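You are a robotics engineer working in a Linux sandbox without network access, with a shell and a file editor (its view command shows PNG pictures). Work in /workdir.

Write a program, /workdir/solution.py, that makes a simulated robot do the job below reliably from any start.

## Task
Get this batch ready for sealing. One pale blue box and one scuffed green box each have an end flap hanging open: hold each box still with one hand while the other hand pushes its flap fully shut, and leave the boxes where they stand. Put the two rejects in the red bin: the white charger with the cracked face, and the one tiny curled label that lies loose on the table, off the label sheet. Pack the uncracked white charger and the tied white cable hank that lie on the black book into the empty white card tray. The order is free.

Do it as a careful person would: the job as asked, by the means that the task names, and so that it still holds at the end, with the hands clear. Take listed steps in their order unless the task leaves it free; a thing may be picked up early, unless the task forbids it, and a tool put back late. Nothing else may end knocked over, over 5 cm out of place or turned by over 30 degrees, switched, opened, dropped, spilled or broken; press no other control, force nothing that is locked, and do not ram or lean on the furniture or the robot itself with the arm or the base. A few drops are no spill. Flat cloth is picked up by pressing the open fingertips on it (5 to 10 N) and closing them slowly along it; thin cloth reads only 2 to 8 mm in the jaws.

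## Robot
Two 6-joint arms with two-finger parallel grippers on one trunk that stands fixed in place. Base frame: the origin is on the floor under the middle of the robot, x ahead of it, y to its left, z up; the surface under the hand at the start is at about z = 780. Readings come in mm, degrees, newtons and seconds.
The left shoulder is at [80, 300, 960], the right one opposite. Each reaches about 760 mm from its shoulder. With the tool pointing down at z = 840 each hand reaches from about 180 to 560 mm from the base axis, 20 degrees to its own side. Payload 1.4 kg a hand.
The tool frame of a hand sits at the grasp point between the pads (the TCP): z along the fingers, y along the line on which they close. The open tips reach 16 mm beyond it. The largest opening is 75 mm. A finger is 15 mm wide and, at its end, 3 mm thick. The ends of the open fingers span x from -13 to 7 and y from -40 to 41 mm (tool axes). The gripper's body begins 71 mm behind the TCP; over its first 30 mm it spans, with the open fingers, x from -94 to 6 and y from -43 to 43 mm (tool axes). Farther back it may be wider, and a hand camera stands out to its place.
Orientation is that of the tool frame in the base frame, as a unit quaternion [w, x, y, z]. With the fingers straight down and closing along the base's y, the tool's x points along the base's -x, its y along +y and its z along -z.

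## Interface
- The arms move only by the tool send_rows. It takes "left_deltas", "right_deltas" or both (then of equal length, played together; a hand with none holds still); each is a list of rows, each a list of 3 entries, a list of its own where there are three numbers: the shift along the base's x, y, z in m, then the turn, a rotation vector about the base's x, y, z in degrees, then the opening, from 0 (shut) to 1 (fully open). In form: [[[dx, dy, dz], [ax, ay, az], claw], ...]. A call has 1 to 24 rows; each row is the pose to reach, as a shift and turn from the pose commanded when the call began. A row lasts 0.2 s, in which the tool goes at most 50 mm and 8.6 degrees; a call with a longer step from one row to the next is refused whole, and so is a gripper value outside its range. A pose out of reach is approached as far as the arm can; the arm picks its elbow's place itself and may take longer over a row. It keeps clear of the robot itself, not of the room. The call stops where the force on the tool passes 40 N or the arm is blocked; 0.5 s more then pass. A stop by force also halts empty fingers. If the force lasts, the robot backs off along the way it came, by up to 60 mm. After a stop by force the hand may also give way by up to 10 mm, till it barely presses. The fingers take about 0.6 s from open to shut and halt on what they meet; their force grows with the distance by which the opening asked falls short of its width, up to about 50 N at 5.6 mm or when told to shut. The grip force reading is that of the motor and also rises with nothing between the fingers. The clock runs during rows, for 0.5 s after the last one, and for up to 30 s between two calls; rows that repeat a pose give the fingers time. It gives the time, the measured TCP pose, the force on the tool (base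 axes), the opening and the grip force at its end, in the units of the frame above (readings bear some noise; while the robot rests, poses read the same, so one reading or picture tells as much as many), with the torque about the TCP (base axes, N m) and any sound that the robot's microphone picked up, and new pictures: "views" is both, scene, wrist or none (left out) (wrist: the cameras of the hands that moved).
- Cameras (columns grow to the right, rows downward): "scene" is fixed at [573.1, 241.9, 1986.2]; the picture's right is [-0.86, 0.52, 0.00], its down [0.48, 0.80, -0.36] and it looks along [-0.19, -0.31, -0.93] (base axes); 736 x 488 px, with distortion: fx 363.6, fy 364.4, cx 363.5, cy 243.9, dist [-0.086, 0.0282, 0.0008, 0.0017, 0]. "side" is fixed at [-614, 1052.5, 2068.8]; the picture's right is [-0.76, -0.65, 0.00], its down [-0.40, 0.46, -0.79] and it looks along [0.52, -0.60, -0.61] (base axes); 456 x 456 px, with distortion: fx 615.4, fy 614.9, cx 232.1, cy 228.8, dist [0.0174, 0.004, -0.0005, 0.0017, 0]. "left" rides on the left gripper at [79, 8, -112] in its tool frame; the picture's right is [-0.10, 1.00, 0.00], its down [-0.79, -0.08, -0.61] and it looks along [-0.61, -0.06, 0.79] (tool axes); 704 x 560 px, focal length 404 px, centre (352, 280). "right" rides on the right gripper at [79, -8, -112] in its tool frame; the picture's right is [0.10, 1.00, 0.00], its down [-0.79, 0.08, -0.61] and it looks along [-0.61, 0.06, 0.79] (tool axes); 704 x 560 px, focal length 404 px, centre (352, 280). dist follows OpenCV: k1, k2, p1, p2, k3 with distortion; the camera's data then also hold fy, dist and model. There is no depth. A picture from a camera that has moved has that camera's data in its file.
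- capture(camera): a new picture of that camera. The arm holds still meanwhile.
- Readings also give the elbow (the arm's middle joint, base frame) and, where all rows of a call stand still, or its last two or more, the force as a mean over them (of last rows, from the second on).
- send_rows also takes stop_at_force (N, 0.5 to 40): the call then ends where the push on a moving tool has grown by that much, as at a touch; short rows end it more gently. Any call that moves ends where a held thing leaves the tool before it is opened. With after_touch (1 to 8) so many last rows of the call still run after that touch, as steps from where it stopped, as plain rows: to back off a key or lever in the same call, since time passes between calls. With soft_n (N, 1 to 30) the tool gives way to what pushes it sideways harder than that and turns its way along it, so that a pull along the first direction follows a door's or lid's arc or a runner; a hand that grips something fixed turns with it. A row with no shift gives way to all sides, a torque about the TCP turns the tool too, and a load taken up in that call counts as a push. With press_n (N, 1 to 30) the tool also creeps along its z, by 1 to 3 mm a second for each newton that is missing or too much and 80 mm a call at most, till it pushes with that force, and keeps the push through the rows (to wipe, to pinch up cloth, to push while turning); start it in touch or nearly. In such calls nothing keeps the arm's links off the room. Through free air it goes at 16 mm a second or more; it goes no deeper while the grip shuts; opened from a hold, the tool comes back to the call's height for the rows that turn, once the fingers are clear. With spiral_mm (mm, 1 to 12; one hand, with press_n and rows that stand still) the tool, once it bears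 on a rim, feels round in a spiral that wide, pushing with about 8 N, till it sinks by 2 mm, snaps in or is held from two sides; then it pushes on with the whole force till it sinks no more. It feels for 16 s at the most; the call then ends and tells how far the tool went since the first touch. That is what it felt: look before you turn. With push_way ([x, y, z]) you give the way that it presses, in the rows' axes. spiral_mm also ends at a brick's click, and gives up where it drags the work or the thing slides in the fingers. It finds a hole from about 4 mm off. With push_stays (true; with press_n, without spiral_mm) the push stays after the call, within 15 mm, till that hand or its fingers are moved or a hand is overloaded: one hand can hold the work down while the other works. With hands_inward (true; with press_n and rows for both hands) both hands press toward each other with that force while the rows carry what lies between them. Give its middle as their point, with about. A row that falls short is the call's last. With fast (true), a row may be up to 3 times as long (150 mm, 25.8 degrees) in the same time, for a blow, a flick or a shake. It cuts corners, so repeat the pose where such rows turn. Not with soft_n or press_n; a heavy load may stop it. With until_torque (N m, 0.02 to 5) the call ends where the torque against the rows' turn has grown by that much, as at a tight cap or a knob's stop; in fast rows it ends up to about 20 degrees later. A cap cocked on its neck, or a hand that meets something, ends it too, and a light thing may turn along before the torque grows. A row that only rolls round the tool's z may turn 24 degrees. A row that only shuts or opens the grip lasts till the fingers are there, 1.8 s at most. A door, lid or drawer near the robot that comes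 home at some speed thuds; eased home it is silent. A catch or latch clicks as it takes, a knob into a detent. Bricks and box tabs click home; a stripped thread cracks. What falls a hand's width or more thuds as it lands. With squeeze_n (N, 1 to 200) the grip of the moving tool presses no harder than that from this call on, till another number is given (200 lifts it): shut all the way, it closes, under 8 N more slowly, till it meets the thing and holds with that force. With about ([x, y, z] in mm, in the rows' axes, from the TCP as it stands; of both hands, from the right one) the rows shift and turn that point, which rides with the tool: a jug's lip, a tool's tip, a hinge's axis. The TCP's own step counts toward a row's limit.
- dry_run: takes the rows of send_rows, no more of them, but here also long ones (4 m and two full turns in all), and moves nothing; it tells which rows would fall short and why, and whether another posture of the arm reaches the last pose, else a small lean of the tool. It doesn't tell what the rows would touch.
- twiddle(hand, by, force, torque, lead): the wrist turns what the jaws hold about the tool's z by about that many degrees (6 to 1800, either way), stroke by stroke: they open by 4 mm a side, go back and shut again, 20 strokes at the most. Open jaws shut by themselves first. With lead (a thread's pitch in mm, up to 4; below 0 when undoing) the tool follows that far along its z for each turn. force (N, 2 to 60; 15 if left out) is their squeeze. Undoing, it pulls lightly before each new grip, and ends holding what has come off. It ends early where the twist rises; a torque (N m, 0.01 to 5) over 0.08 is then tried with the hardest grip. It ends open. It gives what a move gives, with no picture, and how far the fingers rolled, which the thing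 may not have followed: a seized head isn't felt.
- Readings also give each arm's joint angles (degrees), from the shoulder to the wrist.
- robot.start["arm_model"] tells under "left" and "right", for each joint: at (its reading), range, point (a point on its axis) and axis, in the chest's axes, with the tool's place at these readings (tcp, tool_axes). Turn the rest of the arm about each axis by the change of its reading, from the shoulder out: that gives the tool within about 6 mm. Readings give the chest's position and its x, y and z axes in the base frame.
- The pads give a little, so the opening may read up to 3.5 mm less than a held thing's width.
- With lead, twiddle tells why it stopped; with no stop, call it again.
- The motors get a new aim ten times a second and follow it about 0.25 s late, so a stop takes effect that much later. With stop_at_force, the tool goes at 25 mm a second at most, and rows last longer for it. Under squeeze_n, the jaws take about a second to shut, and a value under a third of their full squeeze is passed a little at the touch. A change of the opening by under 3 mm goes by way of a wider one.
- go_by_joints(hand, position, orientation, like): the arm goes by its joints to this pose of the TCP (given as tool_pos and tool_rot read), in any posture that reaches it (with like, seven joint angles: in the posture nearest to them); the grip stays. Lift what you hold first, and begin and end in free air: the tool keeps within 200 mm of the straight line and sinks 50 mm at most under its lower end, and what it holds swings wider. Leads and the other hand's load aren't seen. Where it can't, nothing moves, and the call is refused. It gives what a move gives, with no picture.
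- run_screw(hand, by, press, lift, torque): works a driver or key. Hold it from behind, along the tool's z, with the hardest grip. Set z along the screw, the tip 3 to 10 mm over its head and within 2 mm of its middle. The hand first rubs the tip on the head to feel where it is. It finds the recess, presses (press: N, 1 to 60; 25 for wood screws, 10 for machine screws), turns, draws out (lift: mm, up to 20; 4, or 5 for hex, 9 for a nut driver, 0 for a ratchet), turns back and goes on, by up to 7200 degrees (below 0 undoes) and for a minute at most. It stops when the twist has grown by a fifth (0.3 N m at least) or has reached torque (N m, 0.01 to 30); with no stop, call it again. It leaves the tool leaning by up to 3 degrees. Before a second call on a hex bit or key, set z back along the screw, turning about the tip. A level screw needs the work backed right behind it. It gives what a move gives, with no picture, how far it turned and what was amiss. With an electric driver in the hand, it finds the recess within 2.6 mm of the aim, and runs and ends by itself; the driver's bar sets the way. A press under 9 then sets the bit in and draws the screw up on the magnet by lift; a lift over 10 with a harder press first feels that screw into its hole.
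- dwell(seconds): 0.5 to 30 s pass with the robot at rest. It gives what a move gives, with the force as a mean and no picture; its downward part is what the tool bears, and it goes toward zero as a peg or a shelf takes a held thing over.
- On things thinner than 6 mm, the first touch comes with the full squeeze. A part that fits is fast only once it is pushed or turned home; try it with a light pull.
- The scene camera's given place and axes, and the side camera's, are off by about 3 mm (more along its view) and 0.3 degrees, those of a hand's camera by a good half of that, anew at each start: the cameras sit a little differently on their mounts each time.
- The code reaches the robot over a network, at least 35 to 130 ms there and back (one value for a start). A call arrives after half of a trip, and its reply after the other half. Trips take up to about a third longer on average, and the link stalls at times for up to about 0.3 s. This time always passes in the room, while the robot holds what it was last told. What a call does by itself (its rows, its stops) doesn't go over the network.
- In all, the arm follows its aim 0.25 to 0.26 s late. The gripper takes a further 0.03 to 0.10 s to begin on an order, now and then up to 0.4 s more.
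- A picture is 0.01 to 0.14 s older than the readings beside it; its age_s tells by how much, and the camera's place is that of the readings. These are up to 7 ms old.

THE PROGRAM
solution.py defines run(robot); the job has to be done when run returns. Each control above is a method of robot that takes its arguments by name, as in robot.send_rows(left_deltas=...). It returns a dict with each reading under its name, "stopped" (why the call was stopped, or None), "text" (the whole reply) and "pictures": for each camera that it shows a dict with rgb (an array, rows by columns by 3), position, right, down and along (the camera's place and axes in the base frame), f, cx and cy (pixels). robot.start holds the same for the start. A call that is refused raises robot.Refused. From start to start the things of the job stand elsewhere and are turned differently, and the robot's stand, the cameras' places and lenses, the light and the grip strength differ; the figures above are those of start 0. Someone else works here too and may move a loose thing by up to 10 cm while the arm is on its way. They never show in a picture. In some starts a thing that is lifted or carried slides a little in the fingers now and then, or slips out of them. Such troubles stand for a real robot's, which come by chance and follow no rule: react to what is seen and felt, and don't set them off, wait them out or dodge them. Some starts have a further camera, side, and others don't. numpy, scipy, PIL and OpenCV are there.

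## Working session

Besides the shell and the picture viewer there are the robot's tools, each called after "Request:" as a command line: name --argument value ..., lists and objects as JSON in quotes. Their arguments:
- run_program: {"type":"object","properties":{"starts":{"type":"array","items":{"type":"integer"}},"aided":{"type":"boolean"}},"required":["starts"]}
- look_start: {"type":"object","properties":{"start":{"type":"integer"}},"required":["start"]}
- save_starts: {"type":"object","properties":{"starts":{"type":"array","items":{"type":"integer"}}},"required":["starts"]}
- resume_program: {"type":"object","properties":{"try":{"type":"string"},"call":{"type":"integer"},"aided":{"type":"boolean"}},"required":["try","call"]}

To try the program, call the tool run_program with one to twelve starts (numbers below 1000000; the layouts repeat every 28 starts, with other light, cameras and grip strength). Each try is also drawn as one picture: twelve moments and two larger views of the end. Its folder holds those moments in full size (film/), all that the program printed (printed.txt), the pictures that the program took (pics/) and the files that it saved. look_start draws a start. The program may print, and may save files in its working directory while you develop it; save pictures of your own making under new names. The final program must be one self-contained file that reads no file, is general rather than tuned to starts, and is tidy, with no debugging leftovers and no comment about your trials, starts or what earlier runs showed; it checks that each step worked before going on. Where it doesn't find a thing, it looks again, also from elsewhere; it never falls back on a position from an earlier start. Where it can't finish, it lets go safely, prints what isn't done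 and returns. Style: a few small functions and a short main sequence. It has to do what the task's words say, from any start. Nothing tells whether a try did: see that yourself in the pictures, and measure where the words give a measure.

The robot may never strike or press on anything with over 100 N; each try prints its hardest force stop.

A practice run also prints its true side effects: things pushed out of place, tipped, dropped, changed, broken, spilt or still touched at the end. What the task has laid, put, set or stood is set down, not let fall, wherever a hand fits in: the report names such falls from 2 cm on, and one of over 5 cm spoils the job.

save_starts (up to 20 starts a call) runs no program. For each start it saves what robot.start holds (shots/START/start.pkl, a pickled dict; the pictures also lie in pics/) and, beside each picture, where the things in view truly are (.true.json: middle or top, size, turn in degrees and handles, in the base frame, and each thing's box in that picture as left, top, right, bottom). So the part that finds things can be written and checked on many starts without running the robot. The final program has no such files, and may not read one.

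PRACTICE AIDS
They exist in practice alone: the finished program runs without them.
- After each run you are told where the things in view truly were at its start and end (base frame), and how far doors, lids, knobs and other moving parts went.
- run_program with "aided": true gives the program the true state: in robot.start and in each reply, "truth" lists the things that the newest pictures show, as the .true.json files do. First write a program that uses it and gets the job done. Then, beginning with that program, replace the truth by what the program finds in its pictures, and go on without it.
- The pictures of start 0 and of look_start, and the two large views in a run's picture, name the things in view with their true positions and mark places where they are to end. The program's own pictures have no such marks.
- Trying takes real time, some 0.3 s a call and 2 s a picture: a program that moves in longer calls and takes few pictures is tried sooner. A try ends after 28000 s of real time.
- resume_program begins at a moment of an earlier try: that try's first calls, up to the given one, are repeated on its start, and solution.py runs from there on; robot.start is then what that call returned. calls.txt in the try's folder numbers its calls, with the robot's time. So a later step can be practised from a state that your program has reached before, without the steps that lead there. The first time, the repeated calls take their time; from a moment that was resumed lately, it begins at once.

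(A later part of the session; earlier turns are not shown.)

View /workdir/m.png

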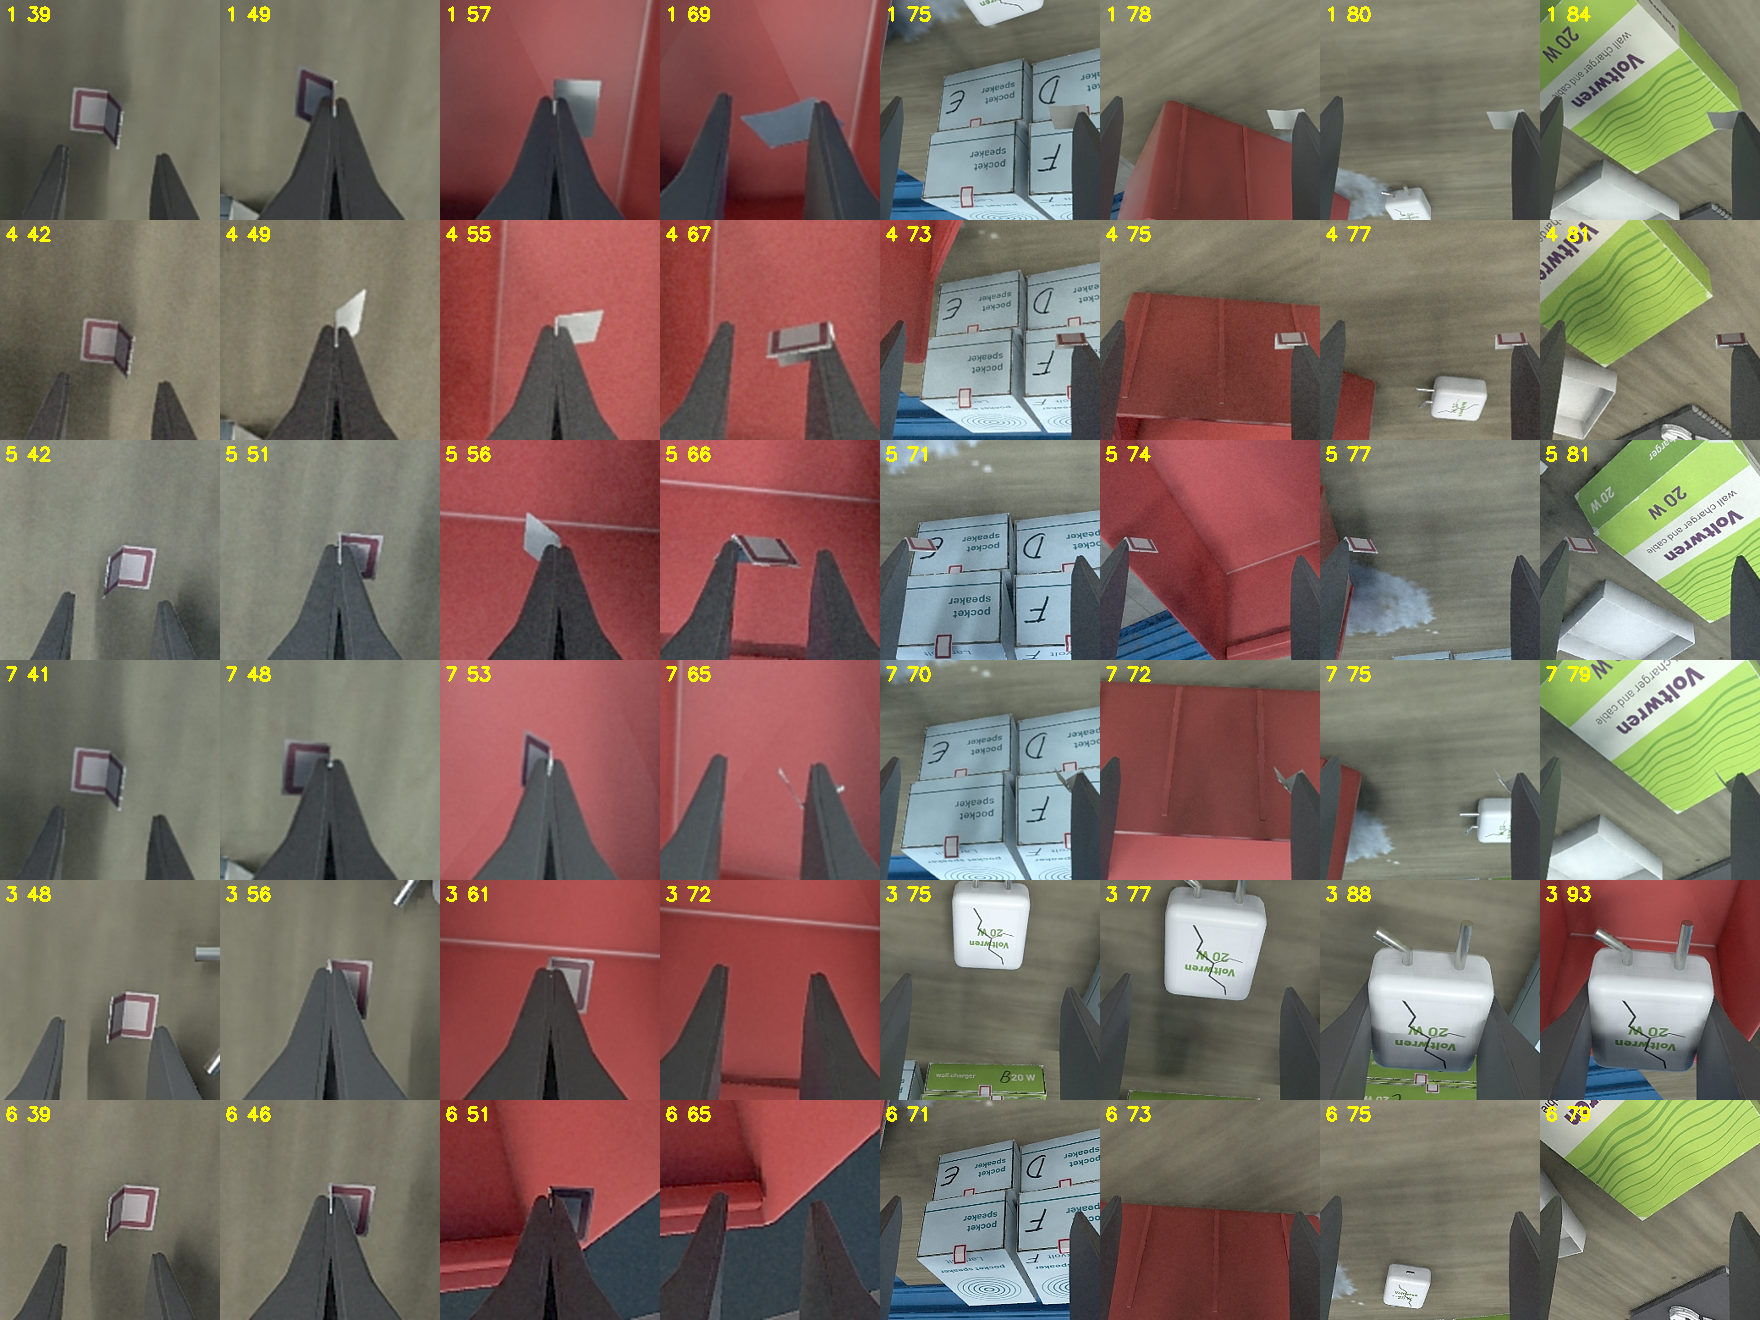

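```bash
cd /workdir; wc src/*.py; cat src/a_geo.py src/b_vis.py
```

```text
  268  1544 11008 src/a_geo.py
  194  1167  9306 src/b_vis.py
  223  1331 11056 src/c_est.py
  283  1963 14316 src/d_plan.py
  157   765  6992 src/e_arm.py
  142   754  6193 src/f_find.py
  217  1016  8460 src/g_job.py
 1484  8540 67331 total
"""Shuts two box flaps, bins two rejects and packs a tray.

Lengths are in mm and angles in degrees. A pose is a pair (position, rotation matrix); a
thing's place is (x, y, yaw). Things are found by matching block models to the pictures, and
the same matches correct the arms' readings, so all plans are made in true poses.
"""
import copy
import itertools
from collections import namedtuple
from contextlib import suppress

import cv2
import numpy as np
from scipy.ndimage import gaussian_filter
from scipy.spatial import cKDTree
from scipy.spatial.transform import Rotation

TABLE = 780.
UP = np.array([0., 0., 1.])
SIDE = {'left': 1, 'right': -1}


class Trouble(Exception):
    """A step did not work; its job may be tried again."""


# ---------------------------------------------------------------- geometry

def rot(axes, *angles):
    """Rotation matrices for turns about successive, moving axes."""
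    angles = np.stack(np.broadcast_arrays(*angles), -1).astype(float)
    matrices = Rotation.from_euler(axes.upper(), angles.reshape(-1, len(axes)), degrees=True)
    return matrices.as_matrix().reshape(angles.shape[:-1] + (3, 3))


def turn(vector):
    return Rotation.from_rotvec(vector, degrees=True).as_matrix()


def inverse(axes):
    return np.swapaxes(axes, -1, -2)


def turn_between(a, b):
    return Rotation.from_matrix(b @ inverse(a)).as_rotvec(degrees=True)


def apply(matrices, vectors):
    return (matrices @ np.asarray(vectors, float)[..., None])[..., 0]


def wrap(angle, period=360):
    return (angle + period / 2) % period - period / 2


def norm(vectors):
    return np.linalg.norm(vectors, axis=-1)


def grid(*axes):
    return np.stack(np.meshgrid(*axes, indexing='ij'), -1).reshape(-1, len(axes)).astype(float)


def span(limit, step):
    count = int(limit / step + 1e-6)
    return np.arange(-count, count + 1) * float(step)


def azimuth(vector):
    return np.degrees(np.arctan2(vector[..., 1], vector[..., 0]))


# ---------------------------------------------------------------- the things, as blocks

# Tones are (brightness, blueness, redness). A colour gives weights under which it stands out
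# by about 1, its tone beside the table's, and how far that tone may stray.
WHITE = (.9, 1.5, 0), (.6, .21, -.05), (1.1, .2, .2)
BLACK = (-.5, 3.2, 0), (-.5, .23, -.06), (.7, .2, .2)
BLUE = (.25, 1.25, -1.9), (.6, .35, -.2), (1.5, .25, .15)
GREEN = (.2, -1.3, -1.5), (.3, -.42, -.26), (1.5, .35, .2)
RED = (0, 0, 1.3), (-.3, -.2, .8), (1.5, .5, .5)
PINK = (-.7, 0, 2.5), (0, .1, .25), (1.5, .4, .4)

Block = namedtuple('Block', 'centre half axes colour dip', defaults=[0])
Flap = namedtuple('Flap', 'hinge length sense colour tab')


def block(x, y, z, colour=None, hinge=(0, 0, 0), angle=0):
    """A block over the given ranges (one number: from -n to n), turned about a hinge along x."""
    low, high = np.array([(-r, r) if np.isscalar(r) else r for r in (x, y, z)], float).T
    axes = rot('x', angle)
    return Block(hinge + axes @ ((low + high) / 2), (high - low) / 2, axes, colour)


def placed(blocks, place, base=TABLE):
    axes = rot('z', place[2])
    return [b._replace(centre=axes @ b.centre + (*place[:2], base), axes=axes @ b.axes) for b in blocks]


def strand(a, b):
    return placed([block(norm(b - a) / 2, 2, (2, 14), WHITE)], (*(a + b) / 2, azimuth(b - a)), 0)[0]


def label_half(sense, angle):
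    def piece(x, y, colour):
        return block(x, sorted(sense * np.array(y)), 0, colour, (0, 0, 0), angle)
    return [piece(6, (0, 9), WHITE), piece(5, (7, 8), PINK),
            piece((-5, -4), (0, 8), PINK), piece((4, 5), (0, 8), PINK)]


CHARGER = [block(22.3, 25.3, (.7, 25.3), WHITE), block((-10.5, -8.5), (-44, -28), (12, 14), WHITE),
           block((8.5, 10.5), (-44, -28), (12, 14), WHITE)]
BIN_WALLS = [block(72, (-114, 110), (0, 4)), block(74, (104, 114), (0, 125)), block(72, (-114, -110), (0, 65)),
             *[block(x, (-115, 110), (0, 125)) for x in ((-74, -70), (70, 74))],
             *[block(x, (-117, -112), (0, 125)) for x in ((-74, -58), (58, 74))]]
SHAPES = {
    'blue box': [block(41.5, 66.5, (0, 61), BLUE)],
    'green box': [block(58.5, 75.5, (1.5, 35), GREEN), block(58.5, (-44.5, -4.5), (35, 35), WHITE)],
    'blue stack': [block(89, 67, (0, 122), BLUE)],
    'green stack': [block(58.5, 75.5, (0, 72), GREEN)],
    'book': [block(74.4, 105.2, (1.5, 12.6), BLACK)],
    'tray': [block(54.5, 61, (0, 27), WHITE)],
    'bin': [block(73, 115, (0, 125), RED)._replace(dip=60)],
    'charger': CHARGER,
    'cracked charger': CHARGER,
    'hank': [strand(side * a, side * b) for side in grid((-1, 1), (-1, 1))
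             for a, b in (((6, 6), (9.7, 25)), ((9.7, 25), (2.5, 42)))],
    'label': label_half(1, 0) + label_half(-1, -64),
}
FLAPS = {'blue box': Flap((0, -66.5, 0), 60, 1, WHITE, 13),
         'green box': Flap((0, -75.5, 34.5), 33.7, -1, GREEN, 0)}
HANGING = 50.
GRIP_WIDTH = {'charger': 46, 'cracked charger': 46, 'hank': 18, 'label': 0}
SUPPORTS = {'book': 13, 'tray': 2, 'bin': 4}
# What the hands keep clear of, where that differs from what the cameras see.
SOLIDS = {
    'blue stack': [block(99, 77, (0, 125))],
    'green stack': [block(67, 84, (0, 76))],
    'book': [block(75, 105, (-20, 8))],
    'tray': [block(x, 67, (-20, 27)) for x in ((-60, -52), (52, 60))]
            + [block(60, y, (-20, 27)) for y in ((-67, -59), (59, 67))],
    'bin': [wall._replace(half=wall.half + (3, 3, 0)) for wall in BIN_WALLS[1:]],
    'charger': [CHARGER[0], block(10.5, 44, (12, 14))],
    'cracked charger': [CHARGER[0], block(10.5, 44, (12, 14))],
    'hank': [block(11, 43, (1, 15))],
    'label': [],
}
ROOM = [block(2000, 2000, (0, TABLE - 5)), block((-100, 180), 430, (TABLE, 900))]


def shape(name, flap_angle=HANGING):
    if name not in FLAPS or flap_angle < 1:
        return SHAPES[name]
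    hinge, length, sense, colour, tab = FLAPS[name]
    half, hung = SHAPES[name][0].half[0] - 1.5, (colour, hinge, sense * flap_angle)
    flap = [block(half, .3, sorted((0, sense * length)), *hung)]
    return SHAPES[name] + flap + [block(half - 2, (0, tab), (length, length), *hung)] * (tab > 0)


def size(name):
    """Half width, half length and height of a thing."""
    return np.max([abs(b.centre) + abs(b.axes) @ b.half for b in SHAPES[name]], 0)


def distance(points, b):
    """Signed distance of points from a block."""
    over = abs((points - b.centre) @ b.axes) - b.half
    return norm(np.maximum(over, 0)) + np.minimum(over.max(-1), 0)


def edges(b, spacing):
    """Short pieces of a block's edges: middle, half of the piece, and the two faces' normals."""
    pieces = []
    for k, s, t in itertools.product(range(3), (-1, 1), (-1, 1)):
        along, one, two = np.roll(np.eye(3), -k, 0) * [[1], [s], [t]]
        count = int(np.ceil(2 * b.half[k] / spacing)) if b.half[k] > 2 else 0
        for i in range(count):
            middle = (one + two + along * ((2 * i + 1) / count - 1)) * b.half
            middle[2] -= b.dip * ((k, s, t) == (0, -1, 1))
            pieces.append((middle, along * b.half / count, one, two))
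    return np.array(pieces).transpose(1, 0, 2)


def hidden(points, eye, b):
    """Whether a block lies between the eye and each point."""
    start = (eye - b.centre) @ b.axes
    ray = (points - eye) @ b.axes + 1e-9
    cuts = (np.array([-1, 1])[:, None, None] * np.maximum(b.half - 1, .01) - start) / ray
    enter, leave = cuts.min(0).max(-1), cuts.max(0).min(-1)
    return (enter < leave) & (enter < .99) & (leave > 0)


# ---------------------------------------------------------------- the arms

DOWN = np.diag([-1., 1., -1.])
WRIST = np.array([-44.2, 0., -166.1])
TIP = np.array([2., 0., 16.])
UPPER_ARM, FOREARM, NECK = 264., 252.2, 74.


def root(hand):
    return np.array([60., 300. * SIDE[hand], 960.])


def facing(heading, tilt=0, lean=0):
    """The tool's axes when it points down, is tilted toward a heading and leans along its jaws."""
    return rot('zxy', heading, lean, -np.asarray(tilt)) @ DOWN


def arm_coords(hand, position, axes):
    """The wrist's bearing, radius and height, then its pitch, yaw and roll."""
    wrist = position + axes @ WRIST - root(hand)
    bearing = azimuth(wrist)
    angles = Rotation.from_matrix(rot('z', -bearing) @ axes @ DOWN).as_euler('YXZ', degrees=True)
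    return np.concatenate([np.stack([bearing, norm(wrist[..., :2]), wrist[..., 2]], -1),
                           angles * (-1, 1, 1)], -1)


def arm_pose(hand, coords):
    bearing, radius, height, pitch, yaw, roll = np.asarray(coords, float).T
    axes = rot('z', bearing) @ rot('yxz', -pitch, yaw, roll) @ DOWN
    wrist = apply(rot('z', bearing), np.stack([radius, 0 * radius, height], -1))
    return root(hand) + wrist - axes @ WRIST, axes


def arm_plane(coords):
    """Distance from shoulder to neck, and the slopes of upper arm and forearm from upright."""
    pitch = np.radians(coords[..., 3])
    out, up = coords[..., 1] - 20 - NECK * np.sin(pitch), coords[..., 2] + NECK * np.cos(pitch)
    reach = np.hypot(out, up)
    bend = np.arccos(np.clip((reach ** 2 - UPPER_ARM ** 2 - FOREARM ** 2) / (2 * UPPER_ARM * FOREARM), -1, 1))
    upper = np.arctan2(out, up) - np.arctan2(FOREARM * np.sin(bend), UPPER_ARM + FOREARM * np.cos(bend))
    return reach, np.degrees(upper), np.degrees(upper + bend)


def slack(coords):
    """How far, in degrees or mm, the arm stays from its nearest limit."""
    reach, upper, fore = arm_plane(coords)
    return np.min([512 - reach, 150 - (fore - upper), 87 - abs(166.2 - coords[..., 3] - fore),
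                   85 - abs(coords[..., 4]), 116 - abs(coords[..., 5]), 110 - abs(coords[..., 0])], 0)


def joint_lines(hand, position, axes):
    """A point on each joint's axis, and that axis, from the shoulder out."""
    coords = arm_coords(hand, position, axes)
    plane = rot('z', coords[..., 0])
    neck = plane @ rot('y', -coords[..., 3])
    shoulder, wrist = root(hand) + 20 * plane[..., 0], position + axes @ WRIST
    elbow = shoulder + UPPER_ARM * (plane @ rot('y', arm_plane(coords)[1]))[..., 2]
    return [(root(hand), UP), (shoulder, plane[..., 1]), (elbow, plane[..., 1]),
            (wrist + NECK * neck[..., 2], plane[..., 1]), (wrist, neck[..., 0]), (wrist, axes[..., 2])]


def finger_sections(depths):
    """Rear edge, front edge and thickness of a finger at these depths along the tool's z."""
    return zip(depths, np.interp(depths, (-55, -25, 0, 16), (-95, -44, -18, -4)),
               np.full(len(depths), 6.), np.interp(depths, (-55, -25, -3, 16), (26, 15.5, 6.5, 3.3)))


def hand_hulls(width):
    """Corners of the convex parts of the hand that its own camera sees."""
    fingers = [np.array([(x, side * (width / 2 + y), z) for z, *xs, thick in finger_sections(depths)
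                         for x in xs for y in (0, thick)])
               for depths in ((17, -10), (-10, -55)) for side in (-1, 1)]
    return fingers + [grid((-95, 6), (-width / 2 - 26, width / 2 + 26), (-55, -70)),
                      grid((-95, 7), (-46, 46), (-62, -100))]


# ---------------------------------------------------------------- pictures

class Picture:
    """A picture as (brightness, blueness, redness) with its camera's pose and lens."""

    def __init__(self, data):
        self.position = np.array(data['position'], float)
        self.axes = np.array([data[k] for k in ('right', 'down', 'along')], float).T
        self.focal = np.array([data['f'], data.get('fy', data['f'])])
        self.centre = np.array([data['cx'], data['cy']])
        self.dist = data.get('dist', np.zeros(5))
        red, green, blue = np.log(data['rgb'].astype(np.float32) + 10).transpose(2, 0, 1)
        tones = np.dstack([(red + green + blue) / 3, blue - (red + green) / 2, red - green])
        self.tones = cv2.GaussianBlur(tones, (0, 0), .6)

    def project(self, points):
        seen = (points - self.position) @ self.axes
        depth = np.maximum(seen[..., 2], 1e-3)
        x, y = np.clip(seen[..., 0] / depth, -2, 2), np.clip(seen[..., 1] / depth, -2, 2)
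        k1, k2, p1, p2, k3 = self.dist
        r = x * x + y * y
        gain = 1 + r * (k1 + r * (k2 + r * k3)) + 2 * (p1 * y + p2 * x)
        return self.centre + self.focal * np.stack([x * gain + p2 * r, y * gain + p1 * r], -1)

    def sample(self, pixels):
        """Tones at these pixels; nan where the picture shows nothing."""
        flat = pixels.reshape(-1, 2).astype(np.float32) - .5
        sheet = np.resize(flat, (len(flat) // 2048 + 1, 2048, 2))
        tones = cv2.remap(self.tones, sheet, None, cv2.INTER_LINEAR, borderValue=(np.nan,) * 3)
        return tones.reshape(-1, 3)[:len(flat)].reshape(pixels.shape[:-1] + (3,))

    def at(self, points):
        return self.sample(self.project(points))

    def blank(self, points, margin):
        """Blanks out the part of the picture that these points cover."""
        hull = cv2.convexHull(self.project(points).astype(np.int32))
        mask = cv2.fillConvexPoly(np.zeros(self.tones.shape[:2], np.uint8), hull, 1)
        self.tones[cv2.polylines(mask, [hull], True, 1, 2 * margin) > 0] = np.nan

    def pixel_size(self, point):
        return norm(point - self.position) / self.focal[0]


def table_tone(pictures):
    """The tone that bare table has in these pictures of one camera."""
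    points = grid(np.arange(300, 900, 8), span(450, 8), [TABLE])
    tones = np.concatenate([picture.at(points) for picture in pictures])
    tones = tones[np.isfinite(tones[:, 0])]
    return np.median(tones[tones[:, 1] < np.percentile(tones[:, 1], 60)], 0)


def match(tones, colour):
    return np.exp(-(((tones - colour[..., 1, :]) / colour[..., 2, :]) ** 2).sum(-1))


def probes(blocks, gap):
    """Pairs of points just inside and outside the blocks' free edges, with normals and colour."""
    found = []
    for b in blocks:
        middle, piece, one, two = edges(b, np.sqrt(blocks[0].half[:2].max()) * 2)
        keep = abs(piece @ b.axes[2]) < .99 * norm(piece)
        for other in blocks:
            if not np.allclose(other.axes, b.axes):
                keep &= distance(middle @ b.axes.T + b.centre, other) > other.half[0] / 20
        inner = middle - (one + two) * np.minimum(gap, b.half)
        outer = middle + (one + two) * gap
        turned = np.stack([inner, outer, one, two], 1) @ b.axes.T + np.outer((1, 1, 0, 0), b.centre)
        found.append(np.concatenate([turned, np.tile(b.colour, (len(middle), 1, 1))], 1)[keep])
    return np.concatenate(found)


def likeness(picture, pairs, places, base):
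    """How well, up to 1, the outline of a thing shows at each of these places."""
    (inner, outer, one, two), colour = pairs[:, :4].transpose(1, 0, 2), pairs[:, 4:]
    axes = rot('z', places[:, 2])
    origin = np.c_[places[:, :2], np.broadcast_to(base, len(places))][:, None]
    sight = (picture.position - origin) @ axes - (inner + outer) / 2
    outline = ((sight * one).sum(-1) > 0) != ((sight * two).sum(-1) > 0)
    within, without = (picture.at(p @ inverse(axes) + origin) for p in (inner, outer))
    shows = np.tanh(2.5 * ((within - without) * colour[:, 0]).sum(-1)) * (.4 + .6 * match(within, colour))
    return (np.nan_to_num(shows, nan=.15) * outline).sum(1) / outline.sum(1)


def climb(score, seeds, steps, rounds=3):
    """Moves each seed to its best neighbour a few times; gives seeds and scores, best first."""
    moves = grid(*[(0, -1, 1)] * len(steps)) * steps
    for _ in range(rounds):
        tried = seeds[:, None] + moves
        scores = score(tried.reshape(-1, len(steps))).reshape(len(seeds), -1)
        seeds = tried[np.arange(len(seeds)), scores.argmax(1)]
    order = np.argsort(-scores.max(1))
    return seeds[order], scores.max(1)[order]


def around(place, reach, swing=180):
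    """An area: the lowest and the highest x, y and yaw."""
    return np.r_[place, 0][:3] + np.outer((-1, 1), (reach, reach, swing))


def inside(area, places):
    return ((area[0] <= places) & (places <= area[1])).all(-1)


def ticks(area, *steps):
    """Evenly spaced values along each of an area's axes."""
    return [(low + high) / 2 + span((high - low) / 2, step) for low, high, step in zip(*area, steps)]


def spots(picture, name, area, base, step):
    """The likeliest middles of a thing in an area: where its colour stands out."""
    xs, ys = ticks(area, step, step)
    points = grid(xs, ys, [0])
    points[:, 2] = base(points) + size(name)[2] / 2
    colour, tones = np.array(SHAPES[name][0].colour), picture.at(points)
    tone = (tones @ colour[0] * match(tones, colour)).reshape(len(xs), len(ys))
    shown = np.isfinite(tone)

    def blurred(width):
        weight = gaussian_filter(shown.astype(float), width / step)
        return gaussian_filter(np.nan_to_num(tone), width / step) / np.maximum(weight, .05)

    width = np.sqrt(size(name)[:2].prod())
    return points[np.argsort((blurred(1.5 * width) - blurred(.5 * width)).ravel()), :2]


def locate(picture, name, area, base, flap_angle, allowed):
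    """The best place for a thing in an area, and its likeness there."""
    blocks, radius = shape(name, flap_angle), norm(size(name)[:2])
    finest = picture.pixel_size(np.r_[area.mean(0)[:2], TABLE])
    gap = max(np.sqrt(size(name)[:2].min()) * .9, finest)

    def score(places):
        return np.where(inside(area, places), likeness(picture, pairs, places, base(places)), -1)

    middles = spots(picture, name, area, base, gap)
    middles = middles[allowed(middles)][:600]
    yaws = ticks(area, gap, gap, np.degrees(1.5 * gap / radius))[2]
    places = np.c_[np.repeat(middles, len(yaws), 0), np.tile(yaws, len(middles))]
    if not len(places):
        return area.mean(0), 0
    pairs = probes(blocks, gap)
    scores = np.concatenate([score(part) for part in np.array_split(places, len(places) // 2000 + 1)])
    seeds = places[np.argsort(-scores)[:300]]
    for count, part in ((100, .6), (30, .35), (8, .2), (1, .1)):
        pairs = probes(blocks, max(gap * part, finest))
        seeds, scores = climb(score, seeds, np.array([1, 1, np.degrees(1 / radius)]) * gap * part * .7)
        distinct = np.sort(np.unique((seeds / (gap, gap, 30)).round(), axis=0, return_index=True)[1])
        seeds, scores = seeds[distinct[:count]], scores[distinct[:count]]
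    return seeds[0], scores[0]


def locate_bin(picture, area):
    """The place in an area at which the bin's walls cover just what is red, and how well they do."""
    xs, ys = ticks(area + [[-300], [300]], 4, 4)
    points = grid(xs, ys, [TABLE + 60])
    red = np.nan_to_num(np.clip((picture.at(points)[:, 2] - .3) * 8, -1, 1))
    walls = np.array([b.centre + b.half * grid(*[(-1, 1)] * 3) for b in BIN_WALLS])

    def cover(place):
        rays = walls @ rot('z', place[2]).T + (*place[:2], TABLE) - picture.position
        cast = picture.position + rays * (TABLE + 60 - picture.position[2]) / np.minimum(rays[..., 2:], -5)
        mask = np.zeros((len(xs), len(ys)), np.uint8)
        for wall in ((cast - points[0])[..., 1::-1] * 4).astype(np.int32, order='C'):
            cv2.fillConvexPoly(mask, cv2.convexHull(wall), 1, shift=4)
        return red[mask.ravel() > 0].sum() / max(red[red > 0].sum(), 1000)

    def score(places):
        return np.array([cover(place) if inside(area, place) else -1 for place in places])

    x, y = np.median(points[red == red.max(), :2], 0)
    seeds = np.unique(np.clip(grid(x + span(50, 50), y + span(50, 50), ticks(area, 4, 4, 20)[2]), *area), axis=0)
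    seeds = seeds[np.argsort(-score(seeds))]
    for step, count in ((16, 12), (8, 6), (4, 3), (2, 2)):
        seeds, scores = climb(score, seeds[:count], np.array([1, 1, .5]) * step)
    return seeds[0], scores[0]


def specks(picture, area):
    """Small pale spots on bare table, the clearest first."""
    points = grid(*ticks(area, 2, 2), [TABLE + 2])
    pale = np.nan_to_num(picture.at(points) @ (1, 1, 1))
    points, pale = points[pale > .1], pale[pale > .1]
    for offset in apply(rot('z', np.arange(0, 360, 30)), (16, 0, 0)):
        around = np.nan_to_num(picture.at(points + offset), nan=1)
        keep = (pale - around @ (1, 1, 1) > .15) & (norm(around[:, 1:]) < .13)
        points, pale = points[keep], pale[keep]
    found = []
    for point in points[np.argsort(-pale), :2]:
        if all(norm(point - other) > 20 for other in found):
            found.append(point)
    return found
```

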